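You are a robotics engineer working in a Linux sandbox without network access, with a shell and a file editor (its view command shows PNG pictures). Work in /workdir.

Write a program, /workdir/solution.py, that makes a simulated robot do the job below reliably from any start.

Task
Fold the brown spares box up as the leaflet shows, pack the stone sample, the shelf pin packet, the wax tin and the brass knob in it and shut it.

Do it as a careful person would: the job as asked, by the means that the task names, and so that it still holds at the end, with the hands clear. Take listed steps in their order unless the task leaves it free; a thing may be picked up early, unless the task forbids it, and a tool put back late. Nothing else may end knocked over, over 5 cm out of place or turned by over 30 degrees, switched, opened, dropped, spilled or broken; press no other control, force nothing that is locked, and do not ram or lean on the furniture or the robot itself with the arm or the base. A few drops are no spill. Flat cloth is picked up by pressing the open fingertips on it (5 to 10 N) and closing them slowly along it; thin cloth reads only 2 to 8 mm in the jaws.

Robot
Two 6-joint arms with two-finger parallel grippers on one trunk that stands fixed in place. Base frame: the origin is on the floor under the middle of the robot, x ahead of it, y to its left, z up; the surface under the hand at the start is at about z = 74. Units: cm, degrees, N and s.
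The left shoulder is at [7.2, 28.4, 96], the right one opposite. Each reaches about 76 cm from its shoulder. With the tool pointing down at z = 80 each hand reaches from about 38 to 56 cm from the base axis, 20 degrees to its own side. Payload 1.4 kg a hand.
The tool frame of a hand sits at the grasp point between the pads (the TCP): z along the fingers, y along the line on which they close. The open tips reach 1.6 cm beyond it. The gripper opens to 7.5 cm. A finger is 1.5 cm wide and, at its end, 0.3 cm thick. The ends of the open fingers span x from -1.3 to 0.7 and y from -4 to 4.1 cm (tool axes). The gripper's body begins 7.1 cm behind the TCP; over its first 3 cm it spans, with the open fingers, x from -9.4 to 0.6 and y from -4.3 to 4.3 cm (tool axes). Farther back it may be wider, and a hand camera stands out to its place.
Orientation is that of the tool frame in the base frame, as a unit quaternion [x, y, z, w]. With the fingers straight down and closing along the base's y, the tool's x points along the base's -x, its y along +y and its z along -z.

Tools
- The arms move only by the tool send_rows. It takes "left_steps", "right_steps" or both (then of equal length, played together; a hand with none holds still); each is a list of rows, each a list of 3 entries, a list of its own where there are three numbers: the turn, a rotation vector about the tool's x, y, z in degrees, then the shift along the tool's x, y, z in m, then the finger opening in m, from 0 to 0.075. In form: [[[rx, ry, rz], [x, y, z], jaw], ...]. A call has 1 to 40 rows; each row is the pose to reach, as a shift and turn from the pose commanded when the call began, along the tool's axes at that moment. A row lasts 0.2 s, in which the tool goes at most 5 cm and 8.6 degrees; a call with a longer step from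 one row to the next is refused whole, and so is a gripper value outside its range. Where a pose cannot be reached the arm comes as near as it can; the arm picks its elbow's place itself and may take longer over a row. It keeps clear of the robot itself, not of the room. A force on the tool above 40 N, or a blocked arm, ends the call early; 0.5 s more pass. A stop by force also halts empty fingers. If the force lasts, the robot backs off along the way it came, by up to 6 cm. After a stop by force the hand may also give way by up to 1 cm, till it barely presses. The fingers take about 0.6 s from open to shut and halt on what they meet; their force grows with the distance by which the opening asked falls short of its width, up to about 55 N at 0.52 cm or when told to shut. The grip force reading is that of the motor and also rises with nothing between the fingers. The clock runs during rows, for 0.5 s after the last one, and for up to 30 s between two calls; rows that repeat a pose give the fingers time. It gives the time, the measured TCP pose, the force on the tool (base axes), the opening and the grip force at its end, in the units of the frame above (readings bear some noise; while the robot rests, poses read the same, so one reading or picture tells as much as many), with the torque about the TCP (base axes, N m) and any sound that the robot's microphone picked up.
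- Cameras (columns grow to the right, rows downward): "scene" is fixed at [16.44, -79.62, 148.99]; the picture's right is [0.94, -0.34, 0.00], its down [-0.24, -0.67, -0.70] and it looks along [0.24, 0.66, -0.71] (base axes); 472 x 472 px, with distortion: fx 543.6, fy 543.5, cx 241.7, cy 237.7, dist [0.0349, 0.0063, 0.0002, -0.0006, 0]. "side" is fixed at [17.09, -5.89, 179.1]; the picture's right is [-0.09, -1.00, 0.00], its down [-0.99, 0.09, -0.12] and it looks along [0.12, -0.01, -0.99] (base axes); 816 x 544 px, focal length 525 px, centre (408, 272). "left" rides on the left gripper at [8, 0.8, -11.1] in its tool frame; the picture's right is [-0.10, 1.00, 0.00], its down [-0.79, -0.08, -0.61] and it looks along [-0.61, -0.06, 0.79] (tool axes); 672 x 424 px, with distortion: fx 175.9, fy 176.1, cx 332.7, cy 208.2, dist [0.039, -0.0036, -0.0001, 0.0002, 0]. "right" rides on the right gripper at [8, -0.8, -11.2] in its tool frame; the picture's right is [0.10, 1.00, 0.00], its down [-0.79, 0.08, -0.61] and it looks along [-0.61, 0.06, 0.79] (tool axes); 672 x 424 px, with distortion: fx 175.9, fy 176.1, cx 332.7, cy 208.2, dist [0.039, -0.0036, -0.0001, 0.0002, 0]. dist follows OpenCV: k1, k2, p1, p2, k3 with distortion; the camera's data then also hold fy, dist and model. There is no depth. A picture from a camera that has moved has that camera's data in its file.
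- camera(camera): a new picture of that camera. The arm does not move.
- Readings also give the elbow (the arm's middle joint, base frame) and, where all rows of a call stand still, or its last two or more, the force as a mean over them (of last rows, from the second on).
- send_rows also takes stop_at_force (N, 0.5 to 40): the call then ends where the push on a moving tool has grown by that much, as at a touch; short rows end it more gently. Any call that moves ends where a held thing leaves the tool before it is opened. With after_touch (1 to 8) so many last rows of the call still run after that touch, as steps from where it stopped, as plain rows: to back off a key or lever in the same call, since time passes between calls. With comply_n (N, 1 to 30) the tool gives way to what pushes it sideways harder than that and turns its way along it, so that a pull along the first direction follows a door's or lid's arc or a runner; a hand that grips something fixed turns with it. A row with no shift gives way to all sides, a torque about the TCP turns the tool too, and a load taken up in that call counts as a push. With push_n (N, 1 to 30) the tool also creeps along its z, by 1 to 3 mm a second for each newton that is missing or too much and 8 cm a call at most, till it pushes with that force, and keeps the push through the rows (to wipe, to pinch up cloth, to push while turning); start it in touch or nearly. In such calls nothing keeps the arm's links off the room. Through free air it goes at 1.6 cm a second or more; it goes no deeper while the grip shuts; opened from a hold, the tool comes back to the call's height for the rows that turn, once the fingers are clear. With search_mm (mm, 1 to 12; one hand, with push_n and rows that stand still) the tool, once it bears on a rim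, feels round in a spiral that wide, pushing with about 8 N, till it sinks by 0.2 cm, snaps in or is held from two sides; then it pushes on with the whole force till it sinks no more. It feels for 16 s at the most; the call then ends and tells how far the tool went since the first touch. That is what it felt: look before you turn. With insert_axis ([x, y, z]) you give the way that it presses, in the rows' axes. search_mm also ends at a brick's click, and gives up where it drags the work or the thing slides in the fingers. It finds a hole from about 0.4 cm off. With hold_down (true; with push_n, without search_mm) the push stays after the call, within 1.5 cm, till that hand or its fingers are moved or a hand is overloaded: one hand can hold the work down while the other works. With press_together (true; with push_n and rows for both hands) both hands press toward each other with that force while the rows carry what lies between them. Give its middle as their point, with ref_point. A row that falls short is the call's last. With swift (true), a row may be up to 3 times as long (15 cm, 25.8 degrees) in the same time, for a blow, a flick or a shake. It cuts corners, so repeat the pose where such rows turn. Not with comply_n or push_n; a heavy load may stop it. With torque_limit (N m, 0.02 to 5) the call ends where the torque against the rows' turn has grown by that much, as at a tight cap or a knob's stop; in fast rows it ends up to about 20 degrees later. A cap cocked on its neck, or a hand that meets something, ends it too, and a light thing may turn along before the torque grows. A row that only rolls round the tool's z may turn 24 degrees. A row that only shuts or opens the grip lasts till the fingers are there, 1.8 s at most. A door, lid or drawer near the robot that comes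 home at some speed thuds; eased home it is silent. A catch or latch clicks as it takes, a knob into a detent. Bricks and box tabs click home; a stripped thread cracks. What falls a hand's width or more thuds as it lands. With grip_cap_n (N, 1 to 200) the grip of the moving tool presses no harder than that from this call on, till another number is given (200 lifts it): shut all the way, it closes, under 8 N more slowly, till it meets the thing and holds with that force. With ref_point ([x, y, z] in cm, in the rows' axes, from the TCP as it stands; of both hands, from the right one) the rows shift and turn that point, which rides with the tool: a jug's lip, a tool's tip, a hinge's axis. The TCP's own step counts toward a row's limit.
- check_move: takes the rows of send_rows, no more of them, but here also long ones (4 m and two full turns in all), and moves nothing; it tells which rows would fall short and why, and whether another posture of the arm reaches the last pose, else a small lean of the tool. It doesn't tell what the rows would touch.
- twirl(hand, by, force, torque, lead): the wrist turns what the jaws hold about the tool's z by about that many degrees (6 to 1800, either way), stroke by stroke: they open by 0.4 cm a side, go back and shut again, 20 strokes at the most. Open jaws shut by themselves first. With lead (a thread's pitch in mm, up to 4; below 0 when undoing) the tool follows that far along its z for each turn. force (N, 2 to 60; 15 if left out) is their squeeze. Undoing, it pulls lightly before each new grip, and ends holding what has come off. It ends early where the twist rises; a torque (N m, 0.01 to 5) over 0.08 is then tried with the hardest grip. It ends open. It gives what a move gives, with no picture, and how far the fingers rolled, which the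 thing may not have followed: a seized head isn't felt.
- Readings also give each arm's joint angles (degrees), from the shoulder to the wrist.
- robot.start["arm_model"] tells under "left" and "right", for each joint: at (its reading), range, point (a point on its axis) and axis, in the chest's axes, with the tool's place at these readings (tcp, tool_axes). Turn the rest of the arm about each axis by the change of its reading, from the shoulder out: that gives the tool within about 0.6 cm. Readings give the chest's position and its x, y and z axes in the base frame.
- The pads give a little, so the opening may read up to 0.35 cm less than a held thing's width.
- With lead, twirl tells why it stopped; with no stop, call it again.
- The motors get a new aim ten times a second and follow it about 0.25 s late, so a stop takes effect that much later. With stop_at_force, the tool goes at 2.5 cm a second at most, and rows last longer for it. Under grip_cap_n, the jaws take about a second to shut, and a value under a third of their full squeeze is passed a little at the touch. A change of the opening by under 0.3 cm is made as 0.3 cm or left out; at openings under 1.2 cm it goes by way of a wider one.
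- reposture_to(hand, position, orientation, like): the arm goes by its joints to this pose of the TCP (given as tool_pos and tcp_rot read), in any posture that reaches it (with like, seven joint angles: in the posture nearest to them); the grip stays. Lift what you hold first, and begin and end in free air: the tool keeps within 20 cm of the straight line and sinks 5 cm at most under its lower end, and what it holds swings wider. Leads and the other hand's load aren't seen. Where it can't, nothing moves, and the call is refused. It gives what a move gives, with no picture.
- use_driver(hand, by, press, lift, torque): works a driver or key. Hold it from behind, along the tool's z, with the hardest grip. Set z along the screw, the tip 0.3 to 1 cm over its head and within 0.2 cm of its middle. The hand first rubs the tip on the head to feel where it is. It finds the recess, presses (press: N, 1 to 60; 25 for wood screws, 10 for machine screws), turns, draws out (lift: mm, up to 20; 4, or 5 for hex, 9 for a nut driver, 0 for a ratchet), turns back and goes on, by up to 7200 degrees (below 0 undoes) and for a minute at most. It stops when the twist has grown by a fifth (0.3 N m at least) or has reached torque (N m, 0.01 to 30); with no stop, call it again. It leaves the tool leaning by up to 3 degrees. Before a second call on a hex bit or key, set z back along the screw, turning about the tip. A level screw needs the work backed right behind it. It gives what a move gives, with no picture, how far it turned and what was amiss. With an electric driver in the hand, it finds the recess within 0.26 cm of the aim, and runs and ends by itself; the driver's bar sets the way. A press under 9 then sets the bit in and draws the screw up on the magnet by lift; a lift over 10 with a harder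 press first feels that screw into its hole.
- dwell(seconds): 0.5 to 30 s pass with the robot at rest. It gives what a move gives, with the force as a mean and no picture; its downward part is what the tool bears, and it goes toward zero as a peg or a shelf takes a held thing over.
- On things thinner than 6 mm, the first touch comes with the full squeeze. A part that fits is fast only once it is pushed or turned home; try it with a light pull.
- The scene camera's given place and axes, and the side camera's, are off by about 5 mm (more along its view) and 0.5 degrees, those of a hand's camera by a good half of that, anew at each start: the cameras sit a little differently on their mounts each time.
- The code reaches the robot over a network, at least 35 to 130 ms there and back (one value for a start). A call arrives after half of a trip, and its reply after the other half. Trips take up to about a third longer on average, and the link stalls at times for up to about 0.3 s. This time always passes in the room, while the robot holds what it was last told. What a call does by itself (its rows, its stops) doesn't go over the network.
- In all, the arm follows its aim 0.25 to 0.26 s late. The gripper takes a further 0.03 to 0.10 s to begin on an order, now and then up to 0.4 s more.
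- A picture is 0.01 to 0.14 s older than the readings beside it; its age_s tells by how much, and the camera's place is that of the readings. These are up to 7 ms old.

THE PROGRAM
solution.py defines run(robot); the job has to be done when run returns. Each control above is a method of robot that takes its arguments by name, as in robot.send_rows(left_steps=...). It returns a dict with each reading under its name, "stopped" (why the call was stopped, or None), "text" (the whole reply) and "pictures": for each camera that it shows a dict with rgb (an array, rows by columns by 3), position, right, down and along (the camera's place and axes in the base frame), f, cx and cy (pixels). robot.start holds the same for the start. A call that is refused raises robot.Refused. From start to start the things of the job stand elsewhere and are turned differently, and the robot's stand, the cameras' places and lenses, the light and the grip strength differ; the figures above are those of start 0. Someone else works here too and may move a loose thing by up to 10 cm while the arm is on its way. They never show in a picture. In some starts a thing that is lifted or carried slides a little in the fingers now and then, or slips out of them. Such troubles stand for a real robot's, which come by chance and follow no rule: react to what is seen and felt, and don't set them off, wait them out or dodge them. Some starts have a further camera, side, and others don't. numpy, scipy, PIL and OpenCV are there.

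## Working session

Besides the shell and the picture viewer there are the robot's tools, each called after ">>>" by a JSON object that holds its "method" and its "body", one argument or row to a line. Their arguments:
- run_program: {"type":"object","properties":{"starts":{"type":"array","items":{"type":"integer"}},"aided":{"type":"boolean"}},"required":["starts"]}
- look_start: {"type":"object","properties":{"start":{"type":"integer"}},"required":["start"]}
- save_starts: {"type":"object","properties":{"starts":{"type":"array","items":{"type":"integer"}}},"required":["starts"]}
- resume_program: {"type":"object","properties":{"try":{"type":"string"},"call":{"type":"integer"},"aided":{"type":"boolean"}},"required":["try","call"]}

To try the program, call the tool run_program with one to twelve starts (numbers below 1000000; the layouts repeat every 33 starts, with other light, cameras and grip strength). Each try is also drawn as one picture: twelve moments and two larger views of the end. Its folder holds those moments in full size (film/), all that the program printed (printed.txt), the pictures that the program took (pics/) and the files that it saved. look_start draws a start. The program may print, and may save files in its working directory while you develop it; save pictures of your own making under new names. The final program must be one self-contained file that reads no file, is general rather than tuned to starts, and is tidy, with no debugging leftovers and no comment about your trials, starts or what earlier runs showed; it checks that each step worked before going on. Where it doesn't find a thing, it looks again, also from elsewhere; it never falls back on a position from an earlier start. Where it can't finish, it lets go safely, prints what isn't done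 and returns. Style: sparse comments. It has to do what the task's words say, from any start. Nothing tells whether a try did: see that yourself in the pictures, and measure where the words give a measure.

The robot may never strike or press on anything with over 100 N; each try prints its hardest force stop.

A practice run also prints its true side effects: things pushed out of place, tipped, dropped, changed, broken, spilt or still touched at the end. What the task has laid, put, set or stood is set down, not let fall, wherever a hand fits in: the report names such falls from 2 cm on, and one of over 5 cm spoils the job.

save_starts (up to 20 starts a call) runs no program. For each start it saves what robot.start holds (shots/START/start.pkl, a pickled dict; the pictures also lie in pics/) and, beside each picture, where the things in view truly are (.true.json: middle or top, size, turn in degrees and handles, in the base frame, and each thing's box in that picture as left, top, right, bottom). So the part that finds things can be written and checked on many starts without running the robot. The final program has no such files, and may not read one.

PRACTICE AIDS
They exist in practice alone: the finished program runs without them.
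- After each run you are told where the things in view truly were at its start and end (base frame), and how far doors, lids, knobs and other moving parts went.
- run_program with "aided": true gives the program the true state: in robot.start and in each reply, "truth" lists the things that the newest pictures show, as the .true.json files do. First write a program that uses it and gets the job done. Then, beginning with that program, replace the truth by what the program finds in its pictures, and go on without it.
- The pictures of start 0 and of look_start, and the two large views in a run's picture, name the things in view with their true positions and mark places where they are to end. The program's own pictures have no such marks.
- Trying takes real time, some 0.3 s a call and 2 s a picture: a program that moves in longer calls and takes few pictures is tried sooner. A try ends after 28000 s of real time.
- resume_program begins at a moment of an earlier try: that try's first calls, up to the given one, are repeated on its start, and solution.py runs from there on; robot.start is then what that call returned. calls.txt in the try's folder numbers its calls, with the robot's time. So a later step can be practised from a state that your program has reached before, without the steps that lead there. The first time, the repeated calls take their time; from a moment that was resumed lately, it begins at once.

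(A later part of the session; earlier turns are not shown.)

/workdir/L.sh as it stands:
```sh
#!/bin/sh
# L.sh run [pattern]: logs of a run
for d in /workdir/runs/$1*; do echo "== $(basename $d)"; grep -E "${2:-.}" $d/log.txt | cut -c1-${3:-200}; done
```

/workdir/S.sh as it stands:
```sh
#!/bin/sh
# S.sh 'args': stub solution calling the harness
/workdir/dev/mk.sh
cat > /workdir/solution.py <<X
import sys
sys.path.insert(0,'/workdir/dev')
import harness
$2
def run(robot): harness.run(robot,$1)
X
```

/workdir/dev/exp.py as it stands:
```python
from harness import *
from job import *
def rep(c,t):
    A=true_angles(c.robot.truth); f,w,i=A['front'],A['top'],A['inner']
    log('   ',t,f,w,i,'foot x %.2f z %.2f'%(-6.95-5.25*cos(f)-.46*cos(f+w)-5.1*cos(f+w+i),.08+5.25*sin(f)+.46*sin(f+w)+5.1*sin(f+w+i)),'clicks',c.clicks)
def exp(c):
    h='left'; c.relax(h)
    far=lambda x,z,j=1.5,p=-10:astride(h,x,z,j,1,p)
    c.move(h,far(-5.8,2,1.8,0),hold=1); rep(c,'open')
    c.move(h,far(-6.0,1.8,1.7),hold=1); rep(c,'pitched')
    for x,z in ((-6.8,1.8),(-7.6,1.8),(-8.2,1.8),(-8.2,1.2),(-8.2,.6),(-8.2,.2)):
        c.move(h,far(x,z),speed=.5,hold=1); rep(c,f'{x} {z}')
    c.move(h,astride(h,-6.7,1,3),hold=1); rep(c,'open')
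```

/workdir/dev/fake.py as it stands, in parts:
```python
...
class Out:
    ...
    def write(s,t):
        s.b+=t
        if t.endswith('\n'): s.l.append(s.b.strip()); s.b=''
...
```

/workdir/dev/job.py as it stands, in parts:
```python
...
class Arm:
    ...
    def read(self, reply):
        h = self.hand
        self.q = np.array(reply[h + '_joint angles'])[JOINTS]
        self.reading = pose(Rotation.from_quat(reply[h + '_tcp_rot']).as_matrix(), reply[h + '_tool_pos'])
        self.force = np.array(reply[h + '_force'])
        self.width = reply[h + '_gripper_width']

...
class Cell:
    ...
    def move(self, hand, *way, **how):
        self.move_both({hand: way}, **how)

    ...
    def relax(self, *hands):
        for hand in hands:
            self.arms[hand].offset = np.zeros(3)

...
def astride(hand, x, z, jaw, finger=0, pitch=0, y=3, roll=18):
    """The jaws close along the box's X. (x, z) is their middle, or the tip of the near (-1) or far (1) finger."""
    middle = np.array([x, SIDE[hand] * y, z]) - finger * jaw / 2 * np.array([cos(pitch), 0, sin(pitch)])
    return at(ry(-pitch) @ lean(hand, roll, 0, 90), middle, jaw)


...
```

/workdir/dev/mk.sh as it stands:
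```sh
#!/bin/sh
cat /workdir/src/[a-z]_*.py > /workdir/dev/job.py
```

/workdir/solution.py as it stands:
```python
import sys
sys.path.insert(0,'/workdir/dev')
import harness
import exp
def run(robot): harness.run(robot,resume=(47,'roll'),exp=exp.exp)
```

>>> {"method": "resume_program", "body": {
  "try": "047_start27",
  "call": 288,
  "aided": true
}}

```text
start 27: the program ran to its end; ended at 570 s after 10 calls; force stops 0; side effects: spares right side is still touched; picture: runs/048_start27/film.png
truly, at the start (base frame, cm): brown spares box middle [44.7, 9.8, 74.1], turned -81.0 degrees; stone sample middle [55.1, 30.5, 74.9], turned 66.0 degrees; brown spares box inside top [44.8, 9.9, 74.2], turned -81.0 degrees; shelf pin packet middle [69.1, 31.5, 74.9], turned -98.0 degrees; wax tin middle [54.6, -15.6, 74.9], turned 160.0 degrees; brass knob middle [39.7, -14.7, 75.0], turned 29.0 degrees; brown spares box right front ear middle [37.1, -4.2, 74.1], turned to -0.0 degrees (shut 90.0, open 0.0); brown spares box left front ear middle [33.2, 20.9, 74.1], turned to -0.0 degrees (shut 90.0, open 0.0); brown spares box right side middle [46.6, -2.7, 74.1], turned to 0.0 degrees (shut 90.0, open 0.0); brown spares box left side middle [42.7, 22.4, 74.1], turned to 0.0 degrees (shut 90.0, open 0.0); brown spares box inner wall middle [29.7, 7.5, 74.1], turned to -0.0 degrees (shut 90.0, open 0.0); brown spares box wall top middle [32.4, 7.9, 74.1], turned to -0.0 degrees (shut 90.0, open 0.0); brown spares box front wall middle [35.2, 8.4, 74.1], turned to -0.0 degrees (shut 90.0, open 0.0); brown spares box left back ear middle [52.1, 23.8, 74.1], turned to 0.0 degrees (shut 90.0, open 0.0); brown spares box right back ear middle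 [56.0, -1.2, 74.1], turned to 0.0 degrees (shut 90.0, open 0.0); brown spares box back wall middle [54.1, 11.3, 74.1], turned to -0.0 degrees (shut 90.0, open 0.0)
truly, at the end (base frame, cm): brown spares box middle [40.9, 0.0, 74.1], turned -87.0 degrees; stone sample middle [48.2, 34.6, 74.9], turned 94.0 degrees; brown spares box inside top [41.0, 0.0, 74.2], turned -87.0 degrees; shelf pin packet middle [37.3, 30.5, 74.9], turned -89.0 degrees; wax tin middle [39.4, -29.4, 74.9], turned -149.0 degrees; brass knob middle [49.4, -25.4, 75.0], turned 9.0 degrees; brown spares box left front ear middle [33.8, 6.8, 76.7], turned to 89.6 degrees (shut 90.0, open 0.0); brown spares box right side middle [41.5, -10.1, 76.7], turned to 88.8 degrees (shut 90.0, open 0.0); brown spares box inner wall middle [34.5, -0.4, 76.9], turned to 103.4 degrees (shut 90.0, open 0.0); brown spares box front wall middle [33.9, -0.4, 76.7], turned to 89.5 degrees (shut 90.0, open 0.0); brown spares box wall top middle [34.2, -0.4, 79.4], turned to 73.9 degrees (shut 90.0, open 0.0); brown spares box right back ear middle [50.2, -7.8, 76.7], turned to 41.8 degrees (shut 90.0, open 0.0); brown spares box left side middle [40.3, 10.1, 76.7], turned to 90.0 degrees (shut 90.0, open 0.0); brown spares box right front ear middle [34.6, -7.6, 76.7], turned to 89.6 degrees (shut 90.0, open 0.0); brown spares box back wall middle [50.5, 0.6, 74.1], turned to 0.0 degrees (shut 90.0, open 0.0); brown spares box left back ear middle [47.4, 7.7, 76.7], turned to 85.4 degrees (shut 90.0, open 0.0)
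truly, parts that move: brown spares box right front ear turns from 90 (shut) to 0 (open) degrees: -0 at the start, -0 to 92.9 on the way, 89.6 at the end; brown spares box left front ear turns from 90 (shut) to 0 (open) degrees: -0 at the start, -0 to 92.9 on the way, 89.6 at the end; brown spares box right side turns from 90 (shut) to 0 (open) degrees: 0 at the start, 0 to 91.5 on the way, 88.8 at the end; brown spares box left side turns from 90 (shut) to 0 (open) degrees: 0 at the start, 0 to 90 on the way, 90 at the end; brown spares box inner wall turns from 90 (shut) to 0 (open) degrees: -0 at the start, -0.7 to 103.9 on the way, 103.4 at the end; brown spares box wall top turns from 90 (shut) to 0 (open) degrees: -0 at the start, -0 to 139.1 on the way, 73.9 at the end; brown spares box front wall turns from 90 (shut) to 0 (open) degrees: -0 at the start, -0 to 90.5 on the way, 89.5 at the end; brown spares box left back ear turns from 90 (shut) to 0 (open) degrees: 0 at the start, 0 to 85.7 on the way, 85.4 at the end
```

```bash
cd /workdir && ./L.sh 048 "." 165 | head -60
```

```text
== 048_start27
289 exp:9 L -6.7,3.1,2.0 e0.0,0.1,0.0 w1.80 F[-3  3  0] | 41.4,0.1,2 RFE:90 LFE:90 RS:89 LS:90 inner:95 top:78 front:89 LBE:86 RBE:42
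    open 89.3 78.2 94.9 foot x -5.89 z 0.37 clicks 0
290 exp:10 L -6.6,2.9,2.0 e0.3,-0.1,0.1 w1.83 F[-3  2  1] | 41.3,0.1,2 
    pitched 89.3 78.3 94.6 foot x -5.87 z 0.38 clicks 0
   >> stopped in row 3 (left hand): the held thing left the tool; the commanded pose is now the measured one
292 exp:12 L -7.1,2.7,2.0 e0.5,-0.3,0.1 w1.49 F[-2  1  2] | 41.2,0.0,3 inner:103 top:74
    -6.8 1.8 89.6 74.4 102.9 foot x -6.27 z 0.36 clicks 0
293 exp:12 L -7.5,2.5,1.9 e0.8,-0.5,-0.0 w1.49 F[ 3 -1 -1] | 40.9,0.0,4 
    -7.6 1.8 89.6 74.5 102.9 foot x -6.28 z 0.36 clicks 0
294 exp:12 L -7.7,2.4,1.9 e1.2,-0.6,-0.0 w1.52 F[ 5 -1  0] | 40.7,-0.1,4 
    -8.2 1.8 89.6 74.5 102.9 foot x -6.28 z 0.36 clicks 0
295 exp:12 L -7.8,2.4,1.4 e1.2,-0.6,0.1 w1.49 F[2 1 4] | 40.7,-0.1,4 
    -8.2 1.2 89.6 74.5 102.9 foot x -6.28 z 0.36 clicks 0
296 exp:12 L -7.7,2.4,0.9 e1.2,-0.6,0.1 w1.49 F[2 0 3] | 40.7,-0.1,4 
    -8.2 0.6 89.6 74.5 102.9 foot x -6.28 z 0.36 clicks 0
297 exp:12 L -7.7,2.4,0.5 e1.2,-0.6,0.2 w1.49 F[2 1 6] | 40.7,-0.1,4 
    -8.2 0.2 89.5 73.5 103.9 foot x -6.28 z 0.37 clicks 0
298 exp:13 L -6.8,3.1,0.9 e-0.1,0.1,-0.1 w3.04 F[ 3 -2 -1] | 40.9,0.0,3 
    open 89.5 73.9 103.4 foot x -6.27 z 0.37 clicks 0
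STATE exp call 298 t 570 | 40.9,0.0,3 RFE:90 LFE:90 RS:89 LS:90 inner:103 top:74 front:90 LBE:85 RBE:42
END t 570 real 37 calls 298
```

```bash
cd /workdir && python3 - <<'E'
s=open('dev/exp.py').read()
s=s[:s.index('def exp(')]+'''def exp(c):
    h='left'; c.relax(h)
    f=lambda z,j,p=0,y=3:astride(h,-6.65,z,j,0,p,y)
    c.move(h,f(1.7,2.4),f(.6,2.4),hold=1); rep(c,'open')
    c.move(h,f(.8,1.4),f(1.4,.6),f(1.9,0),speed=.3,hold=3,grip_cap_n=25); rep(c,'closed')
    for cap in (12,):
        c.move(h,f(1.9,0),hold=2,grip_cap_n=cap); rep(c,f'cap {cap}')
        for z in (1.2,.6,0,-.5):
            c.move(h,f(z,0),speed=.3,hold=1); rep(c,f'{z}')
    c.move(h,f(.6,0),f(.6,3),hold=1); rep(c,'open')
'''
open('dev/exp.py','w').write(s)
E
./S.sh "resume=(47,'roll'),exp=exp.exp" "import exp"
```

```text
(no output)
```

>>> {"method": "resume_program", "body": {
  "try": "047_start27",
  "call": 288,
  "aided": true
}}

```text
start 27: the program ran to its end; ended at 569 s after 8 calls; force stops 0; side effects: spares is still touched; spares right side is still touched; picture: runs/049_start27/film.png
truly, at the start (base frame, cm): brown spares box middle [44.7, 9.8, 74.1], turned -81.0 degrees; stone sample middle [55.1, 30.5, 74.9], turned 66.0 degrees; brown spares box inside top [44.8, 9.9, 74.2], turned -81.0 degrees; shelf pin packet middle [69.1, 31.5, 74.9], turned -98.0 degrees; wax tin middle [54.6, -15.6, 74.9], turned 160.0 degrees; brass knob middle [39.7, -14.7, 75.0], turned 29.0 degrees; brown spares box right front ear middle [37.1, -4.2, 74.1], turned to -0.0 degrees (shut 90.0, open 0.0); brown spares box left front ear middle [33.2, 20.9, 74.1], turned to -0.0 degrees (shut 90.0, open 0.0); brown spares box right side middle [46.6, -2.7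, 74.1], turned to 0.0 degrees (shut 90.0, open 0.0); brown spares box left side middle [42.7, 22.4, 74.1], turned to 0.0 degrees (shut 90.0, open 0.0); brown spares box inner wall middle [29.7, 7.5, 74.1], turned to -0.0 degrees (shut 90.0, open 0.0); brown spares box wall top middle [32.4, 7.9, 74.1], turned to -0.0 degrees (shut 90.0, open 0.0); brown spares box front wall middle [35.2, 8.4, 74.1], turned to -0.0 degrees (shut 90.0, open 0.0); brown spares box left back ear middle [52.1, 23.8, 74.1], turned to 0.0 degrees (shut 90.0, open 0.0); brown spares box right back ear middle [56.0, -1.2, 74.1], turned to 0.0 degrees (shut 90.0, open 0.0); brown spares box back wall middle [54.1, 11.3, 74.1], turned to -0.0 degrees (shut 90.0, open 0.0)
truly, at the end (base frame, cm): brown spares box middle [41.0, 0.3, 74.1], turned -87.0 degrees; stone sample middle [48.2, 34.6, 74.9], turned 94.0 degrees; brown spares box inside top [41.2, 0.3, 74.2], turned -87.0 degrees; shelf pin packet middle [37.3, 30.5, 74.9], turned -89.0 degrees; wax tin middle [39.4, -29.4, 74.9], turned -149.0 degrees; brass knob middle [49.4, -25.4, 75.0], turned 9.0 degrees; brown spares box right side middle [41.5, -9.8, 76.7], turned to 89.0 degrees (shut 90.0, open 0.0); brown spares box left front ear middle [34.0, 7.2, 76.8], turned to 89.6 degrees (shut 90.0, open 0.0); brown spares box front wall middle [34.1, 0.0, 76.8], turned to 89.5 degrees (shut 90.0, open 0.0); brown spares box inner wall middle [34.6, 0.0, 76.8], turned to 90.9 degrees (shut 90.0, open 0.0); brown spares box wall top middle [34.3, 0.0, 79.4], turned to 88.3 degrees (shut 90.0, open 0.0); brown spares box right back ear middle [50.2, -7.6, 76.7], turned to 41.8 degrees (shut 90.0, open 0.0); brown spares box left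 side middle [40.6, 10.4, 76.8], turned to 89.4 degrees (shut 90.0, open 0.0); brown spares box right front ear middle [34.6, -7.2, 76.7], turned to 89.6 degrees (shut 90.0, open 0.0); brown spares box back wall middle [50.6, 0.8, 74.1], turned to 0.0 degrees (shut 90.0, open 0.0); brown spares box left back ear middle [47.7, 8.0, 76.8], turned to 85.4 degrees (shut 90.0, open 0.0)
truly, parts that move: brown spares box right front ear turns from 90 (shut) to 0 (open) degrees: -0 at the start, -0 to 89.9 on the way, 89.6 at the end; brown spares box left front ear turns from 90 (shut) to 0 (open) degrees: -0 at the start, -0 to 89.6 on the way, 89.6 at the end; brown spares box right side turns from 90 (shut) to 0 (open) degrees: 0 at the start, 0 to 91.5 on the way, 89 at the end; brown spares box left side turns from 90 (shut) to 0 (open) degrees: 0 at the start, 0 to 90 on the way, 89.4 at the end; brown spares box inner wall turns from 90 (shut) to 0 (open) degrees: -0 at the start, -0 to 102.9 on the way, 90.9 at the end; brown spares box wall top turns from 90 (shut) to 0 (open) degrees: -0 at the start, -0 to 88.3 on the way, 88.3 at the end; brown spares box front wall turns from 90 (shut) to 0 (open) degrees: -0 at the start, -0 to 90 on the way, 89.5 at the end; brown spares box left back ear turns from 90 (shut) to 0 (open) degrees: 0 at the start, 0 to 85.5 on the way, 85.4 at the end
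```

```bash
cd /workdir && ./L.sh 049 "." 165 | head -60
```

```text
== 049_start27
289 exp:9 L -6.6,3.1,0.5 e0.1,0.1,-0.1 w2.36 F[0 0 0] | 41.4,0.1,2 RFE:90 LFE:90 RS:89 LS:90 inner:95 top:78 front:89 LBE:86 RBE:42
    open 89.2 78.2 94.8 foot x -5.88 z 0.38 clicks 0
290 exp:10 L -6.7,3.3,1.7 e-0.0,0.3,-0.2 w0.59 F[ 0 -1 -5] | 41.0,0.4,2 t4 RS:91 inner:103
    closed 89.7 77.5 102.9 foot x -6.54 z 0.33 clicks 0
291 exp:12 L -6.7,3.3,1.7 e-0.0,0.3,-0.2 w0.62 F[ 1 -1 -3] | 41.0,0.4,2 t4 
    cap 12 89.7 77.9 102.5 foot x -6.54 z 0.33 clicks 0
292 exp:14 L -6.8,3.3,1.2 e-0.2,0.3,-0.0 w0.62 F[-1  1  3] | 41.0,0.4,3 t3 inner:100 top:80
    1.2 89.6 80.4 100.0 foot x -6.53 z 0.31 clicks 0
293 exp:14 L -6.9,3.3,0.6 e-0.2,0.3,-0.0 w0.62 F[-1  1  4] | 41.0,0.4,3 RS:89 inner:97 top:83
    0.6 89.6 83.4 97.0 foot x -6.53 z 0.29 clicks 0
   >> heard: click, click
294 exp:14 L -6.9,3.3,0.3 e-0.2,0.3,0.3 w0.62 F[-3  2 16] | 41.0,0.3,3 inner:92 top:88
    0 89.7 88.2 92.3 foot x -6.54 z 0.25 clicks 2
295 exp:14 L -6.9,3.3,0.1 e-0.2,0.3,0.6 w0.62 F[-4  5 26] | 41.0,0.3,3 
    -0.5 90.0 88.2 92.3 foot x -6.53 z 0.24 clicks 2
296 exp:15 L -7.1,3.3,0.6 e-0.4,0.3,-0.0 w2.94 F[-1  0 -1] | 41.0,0.3,3 
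    open 89.5 88.3 90.9 foot x -6.42 z 0.25 clicks 2
STATE exp call 296 t 569 | 41.0,0.3,3 RFE:90 LFE:90 RS:89 LS:89 inner:91 top:88 front:90 LBE:85 RBE:42
END t 569 real 40 calls 296
```

```bash
cd /workdir; ls; ls src dev; wc -l src/*.py
```

```text
L.sh
S.sh
dev
last.sh
pics
runs
shots
show_true.py
solution.py
src
start0
v
dev:
__pycache__
aid.py
arm.py
base.py
cam.py
cams.pkl
dry.py
dry2.py
exp.py
exp_lid.py
fake.py
flatfit.py
harness.py
job.py
kin.py
map2.pkl
mk.sh
model.py
steps.py
t1.py
t10.py
t11.py
t12.py
t13.py
t14.py
t15.py
t16.py
t17.py
t18.py
t19.py
t2.py
t20.py
t21.py
t22.py
t23.py
t24.py
t25.py
t3.py
t4.py
t5.py
t6.py
t7.py
t8.py
t9.py
tools.py
truths.py
vw.py

src:
a_geometry.py
b_arm.py
c_vision.py
d_cell.py
e_things.py
f_blank.py
g_walls.py
z_run.py
  209 src/a_geometry.py
  137 src/b_arm.py
  359 src/c_vision.py
  197 src/d_cell.py
  170 src/e_things.py
  123 src/f_blank.py
  215 src/g_walls.py
   38 src/z_run.py
 1448 total
```

```bash
cd /workdir; cat src/a_geometry.py src/b_arm.py
```

```text
"""Folds the spares box from its flat blank, packs the four things in it and shuts it.

Lengths are in cm, angles in degrees. The box frame lies under the middle of the box's floor,
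with X from the front wall to the lid, Y across and Z up.
"""
import re
from collections import namedtuple
from functools import lru_cache

import cv2
import numpy as np
from scipy.optimize import least_squares
from scipy.spatial.transform import Rotation

cv2.setNumThreads(1)

HANDS = ('left', 'right')
SIDE = {'left': 1, 'right': -1}
OTHER = {'left': 'right', 'right': 'left'}
TABLE = 74.0


class Trouble(Exception):
    """A step did not go as it should."""


class Unreachable(Trouble):
    """A planned move is out of reach or too near the robot's body."""


# ---------------------------------------------------------------- geometry

inv, norm = np.linalg.inv, np.linalg.norm


def sin(a):
    return np.sin(np.radians(a))


def cos(a):
    return np.cos(np.radians(a))


def wrap(a, period=360):
    return (a + period / 2) % period - period / 2


def turn(v):
    """Rotation matrix of a rotation vector."""
    return cv2.Rodrigues(np.radians(np.asarray(v, float)))[0]


def turn_of(R):
    return np.degrees(Rotation.from_matrix(R).as_rotvec())


def rx(a):
    return turn((a, 0, 0))


def ry(a):
    return turn((0, a, 0))


def rz(a):
    return turn((0, 0, a))


def pose(R=None, p=(0, 0, 0)):
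    P = np.eye(4)
    if R is not None:
        P[:3, :3] = R
    P[:3, 3] = p
    return P


def shift(x=0, y=0, z=0):
    return pose(None, (x, y, z))


def about(R, p):
    return pose(R, p - R @ np.asarray(p, float))


def flat(x, y, yaw):
    return pose(rz(yaw), (x, y, TABLE))


def yaw_of(P):
    return np.degrees(np.arctan2(P[1, 0], P[0, 0]))


def apply(P, points):
    return np.asarray(points, float) @ P[:3, :3].T + P[:3, 3]


def blend(A, B, k):
    return pose(turn(k * turn_of(B[:3, :3] @ A[:3, :3].T)) @ A[:3, :3], A[:3, 3] + k * (B[:3, 3] - A[:3, 3]))


def nudged(P, d):
    return pose(turn(d[3:]) @ P[:3, :3], P[:3, 3] + d[:3])


def difference(A, B):
    return np.r_[B[:3, 3] - A[:3, 3], turn_of(B[:3, :3] @ A[:3, :3].T)]


def apart(A, B):
    return norm(difference(A, B).reshape(2, 3), axis=1)


def squared_up(M):
    u, _, vt = np.linalg.svd(np.asarray(M, float))
    return u @ vt


def sweep(a, b, step):
    return np.linspace(a, b, int(np.ceil(abs(b - a) / step)) + 1)


# ---------------------------------------------------------------- the blank

CARD = 0.16
Panel = namedtuple('Panel', 'parent outline pivot axis')


def mirrored(outline):
    return [(x, -y) for x, y in outline][::-1]


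def across(*half):
    return list(half) + mirrored(half)


def blank_panels():
    panels = {
        'floor': Panel(None, across((6.95, 10.1), (-6.95, 10.1)), (0, 0), (0, 0)),
        'front': Panel('floor', across((-6.95, 10.1), (-12.2, 10.1)), (-6.95, 0), (0, 1)),
        'top': Panel('front', across((-12.2, 9.9), (-12.66, 9.9)), (-12.2, 0), (0, 1)),
        'inner': Panel('top', across((-12.66, 9.9), (-17.76, 9.6)), (-12.66, 0), (0, 1)),
        'back': Panel('floor', across((12.2, 10.1), (6.95, 10.1)), (6.95, 0), (0, -1)),
        'lid': Panel('back', across((25.35, 9.75), (12.2, 9.75)), (12.2, 0), (0, -1)),
        'flap': Panel('lid', across((29.85, 8.1), (25.35, 9.25)), (25.35, 0), (0, -1)),
    }
    side = [(-6.75, 10.1), (6.75, 10.1), (6.75, 15.3), (-6.75, 15.3)]
    front_ear = [(-6.75, 10.4), (-6.75, 15.15), (-10.7, 15.15), (-12.6, 14.2), (-12.6, 10.4)]
    back_ear = [(6.75, 10.4), (12.45, 10.4), (12.45, 14.2), (10.55, 15.15), (6.75, 15.15)]
    wing = [(12.7, 9.75), (24.85, 9.75), (23.2, 14.2), (17.6, 14.2), (15.9, 13.35), (14.4, 12.35), (13.3, 11.25)]
    for hand, g in SIDE.items():
        own = list if g > 0 else mirrored
        panels[hand + ' side'] = Panel('floor', own(side), (0, g * 10.1), (g, 0))
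        panels[hand + ' front ear'] = Panel(hand + ' side', own(front_ear), (-6.75, g * 12), (0, 1))
        panels[hand + ' back ear'] = Panel(hand + ' side', own(back_ear), (6.75, g * 12), (0, -1))
        panels[hand + ' wing'] = Panel('lid', own(wing), (18, g * 9.75), (g, 0))
    return panels


PANELS = blank_panels()
NAMES = list(PANELS)


def frames(angles):
    """Each panel's pose in the box frame; points of the flat blank are its local coordinates."""
    out = {'floor': np.eye(4)}
    for name, p in list(PANELS.items())[1:]:
        a = angles.get(name, 0)
        out[name] = out[p.parent] @ about(turn((a * p.axis[0], a * p.axis[1], 0)), (*p.pivot, CARD / 2))
    return out


def hangs_on(name, hinge):
    return name is not None and (name == hinge or hangs_on(PANELS[name].parent, hinge))


def outline_tables():
    bounds = np.zeros((len(NAMES), 7, 3))
    samples = []
    for k, p in enumerate(PANELS.values()):
        corners = np.array(p.outline, float)
        for i, (a, b) in enumerate(zip(corners, np.roll(corners, -1, 0))):
            d = (b - a) / norm(b - a)
            out = np.array([d[1], -d[0]])
            bounds[k, i] = (*out, -out @ a)
            n = int(round(norm(b - a) / 0.8))
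            samples += [(k, *(a + (b - a) * (j + 0.5) / n), *d, *out) for j in range(n)]
    samples = np.array(samples)
    return bounds, samples[:, 0].astype(int), samples[:, 1:3], samples[:, 3:5], samples[:, 5:7]


BOUNDS, EDGE_PANEL, EDGE_POINT, EDGE_ALONG, EDGE_OUT = outline_tables()
MOVES = {hinge: np.array([hangs_on(n, hinge) for n in NAMES]) for hinge in NAMES}
CORNERS = [np.c_[p.outline, np.full(len(p.outline), CARD / 2)] for p in PANELS.values()]


def placed(box, angles):
    return box @ np.array(list(frames(angles).values()))


def card_distance(panels, points):
    """About how far each point is from the nearest card."""
    local = (np.asarray(points, float) - panels[:, None, :3, 3]) @ panels[:, :3, :3]
    beside = (BOUNDS[..., :2] @ local[..., :2].transpose(0, 2, 1) + BOUNDS[..., 2:]).max(1).clip(0)
    return np.hypot(beside, local[..., 2]).min(0)


def far_extent(box, angles):
    """The largest x that the box reaches."""
    return max(apply(P, corners)[:, 0].max() for P, corners in zip(placed(box, angles), CORNERS))


# ---------------------------------------------------------------- the arms

JOINTS = [0, 1, 3, 4, 5, 6]
TIP = shift(z=1.6)
OPEN = 7.5
DOWN = ry(180)
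FRICTION_LAG = np.array([0.07, 0.2, 0.23, 0.7, 0.55, 0.65])
# Balls (x, y, z, radius) round the gripper, in the frame of the fingertips.
BALLS = np.array([[8.9, 0, -13.8, 2.3], [0, 0, -1, 2.5]]
                 + [[x, y, -6.6, 4.3] for x in (-8.4, -2) for y in (-3.5, 0, 3.5)]
                 + [[-4.4, 0, z, 3.4] for z in range(-12, -22, -3)] + [[x, 0, -14, 1.4] for x in (0, 3, 6)])
BEAM = [(x, y, z) for x in (-15, 15.4) for y in (-45, 45) for z in (79.6, 85.5)]


def lean(hand, roll=0, pitch=0, yaw=0):
    """Fingers down; the wrist leans to its own side (roll) or to the robot (pitch), the body swings in (yaw)."""
    g = SIDE[hand]
    return rx(-g * roll) @ ry(-pitch) @ rz(-g * yaw) @ DOWN


@lru_cache(None)
def gripper_parts(jaw):
    """Corners of the gripper's convex parts, in the frame of the fingertips."""
    parts = []
    for g in (1, -1):
        for span in (((0, -0.6), (4.5, -4.5)), ((4.5, -4.5), (6.2, -9.4), (8, -9.4))):
            parts.append([(x, g * (jaw / 2 + t), -d) for d, wide in span for x in (0.7, wide)
                          for t in (0, 0.3 + 0.26 * d)])
    parts.append([(x, y, z) for x in (-9.4, 0.7) for y in (-4.3, 4.3) for z in (-8, -10.5)])
    parts.append([(-4.4 + 2.9 * cos(a), 2.9 * sin(a), z) for a in range(0, 360, 45) for z in (-10.5, -21)])
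    parts.append([(x, y, z) for x, z in ((7, -14), (10, -14), (8.6, -12.4), (8.6, -15.4)) for y in (-2, 2)])
    return [np.array(p, float) for p in parts]


@lru_cache(None)
def gripper_skin(jaw):
    """Points all over the gripper, in the frame of the fingertips."""
    return np.unique(np.concatenate([(k * part[:, None] + (1 - k) * part).reshape(-1, 3)
                                     for part in gripper_parts(jaw) for k in (0.25, 0.5)]).round(1), axis=0)


class Arm:
    """Kinematics, calibration and row planning of one arm. Poses are those of the fingertips."""

    def __init__(self, hand, start):
        model, chest = start['arm_model'][hand], np.array(start['chest position'])
        self.hand = hand
        self.zero = np.array(model['at'])[JOINTS]
        self.limits = np.array(model['range'], float)[JOINTS]
        self.points = np.array(model['point'])[JOINTS] + chest
        axes = np.array(model['axis'])[JOINTS]
        self.axes = axes / norm(axes, axis=1)[:, None]
        self.tool = pose(squared_up(np.transpose(model['tool_axes'])), model['tcp'] + chest)
        # joint offsets (6), camera shift and turn (6), shoulder shift and yaw (4)
        self.errors = np.zeros(16)
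        self.jaw, self.offset = min(start[hand + '_gripper_width'], OPEN), np.zeros(3)
        self.read(start)
        self.resync()

    def read(self, reply):
        h = self.hand
        self.q = np.array(reply[h + '_joint angles'])[JOINTS]
        self.reading = pose(Rotation.from_quat(reply[h + '_tcp_rot']).as_matrix(), reply[h + '_tool_pos'])
        self.force = np.array(reply[h + '_force'])
        self.width = reply[h + '_gripper_width']

    def resync(self):
        self.sent, self.q_sent, self.aim, self.heading = self.reading, self.q, self.now(), np.zeros(6)

    def chain(self, q):
        A, axes, points = np.eye(4), [], []
        for axis, point, angle in zip(self.axes, self.points, q - self.zero):
            axes.append(A[:3, :3] @ axis)
            points.append(apply(A, point))
            A = A @ about(turn(axis * angle), point)
        return A @ self.tool, np.array(axes), np.array(points)

    def shoulder(self, errors):
        return shift(*errors[12:15]) @ about(rz(errors[15]), self.points[0])

    def true_tool(self, q, reading, errors):
        return self.shoulder(errors) @ self.chain(q + errors[:6])[0] @ inv(self.chain(q)[0]) @ reading

    def true_camera(self, q, reading, camera, errors):
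        mount = pose(turn(errors[9:12]), errors[6:9])
        return self.true_tool(q, reading, errors) @ inv(reading) @ camera @ mount

    def now(self):
        return self.true_tool(self.q, self.reading, self.errors) @ TIP

    def solve(self, P, q):
        """Joint readings that bring the fingertips to P, searched from q."""
        goal, bias = inv(self.shoulder(self.errors)) @ P @ inv(TIP), self.errors[:6]
        for _ in range(30):
            C, axes, points = self.chain(q + bias)
            miss = np.r_[goal[:3, 3] - C[:3, 3], 15 * np.radians(turn_of(goal[:3, :3] @ C[:3, :3].T))]
            if norm(miss) < 0.01:
                break
            J = np.vstack([np.cross(axes, C[:3, 3] - points).T, 15 * axes.T])
            step = np.linalg.solve(J.T @ J + np.eye(6), J.T @ miss)
            step *= min(1, 0.4 / abs(step).max())
            q = np.clip(q + np.degrees(step), self.limits[:, 0] + 1, self.limits[:, 1] - 1)
        if norm(miss) > 0.05:
            raise Unreachable(f'the {self.hand} hand cannot reach {P[:3, 3].round(1)}')
        if self.room(q) < 0.6:
            raise Unreachable(f'the {self.hand} hand would meet the robot at {P[:3, 3].round(1)}')
        return q

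    def room(self, q):
        """Clearance of hand and wrist from the beam that carries the arms."""
        C, _, points = self.chain(q)
        centres = np.r_[apply(C @ TIP, BALLS[:, :3]), points[3:5]]
        d = np.c_[centres[:, 0] - 15.4, np.maximum(79.6 - centres[:, 2], centres[:, 2] - 85.5)]
        return (norm(np.maximum(d, 0), axis=1) + np.minimum(d.max(1), 0) - np.r_[BALLS[:, 3], 5.6, 5.1]).min()

    def command(self, aim, q, jaw):
        """The TCP pose to send for a row, leading each joint by its friction."""
        self.heading = np.clip(self.heading + (q - self.q_sent) / 0.15, -1, 1)
        self.aim, self.q_sent, self.jaw = aim, q, jaw
        self.sent = self.chain(q + FRICTION_LAG * self.heading)[0]
        return self.sent

    def miss(self):
        return self.aim[:3, 3] - self.now()[:3, 3]

    def trim(self, gain=1.0, limit=2.0):
        offset = self.offset + gain * self.miss()
        self.offset = offset * min(1, limit / max(norm(offset), 1e-6))

    def silhouette(self):
        """Convex point sets that cover gripper and arm."""
        P, points = self.now(), self.chain(self.q)[2]
        cube = np.array([(x, y, z) for x in (-1, 1) for y in (-1, 1) for z in (-1, 1)])
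        links = [np.r_[a + 4 * cube, b + 4 * cube] for a, b in zip(points[:4], points[1:5])]
        return [apply(P, part) for part in gripper_parts(round(self.width, 1))], links
```

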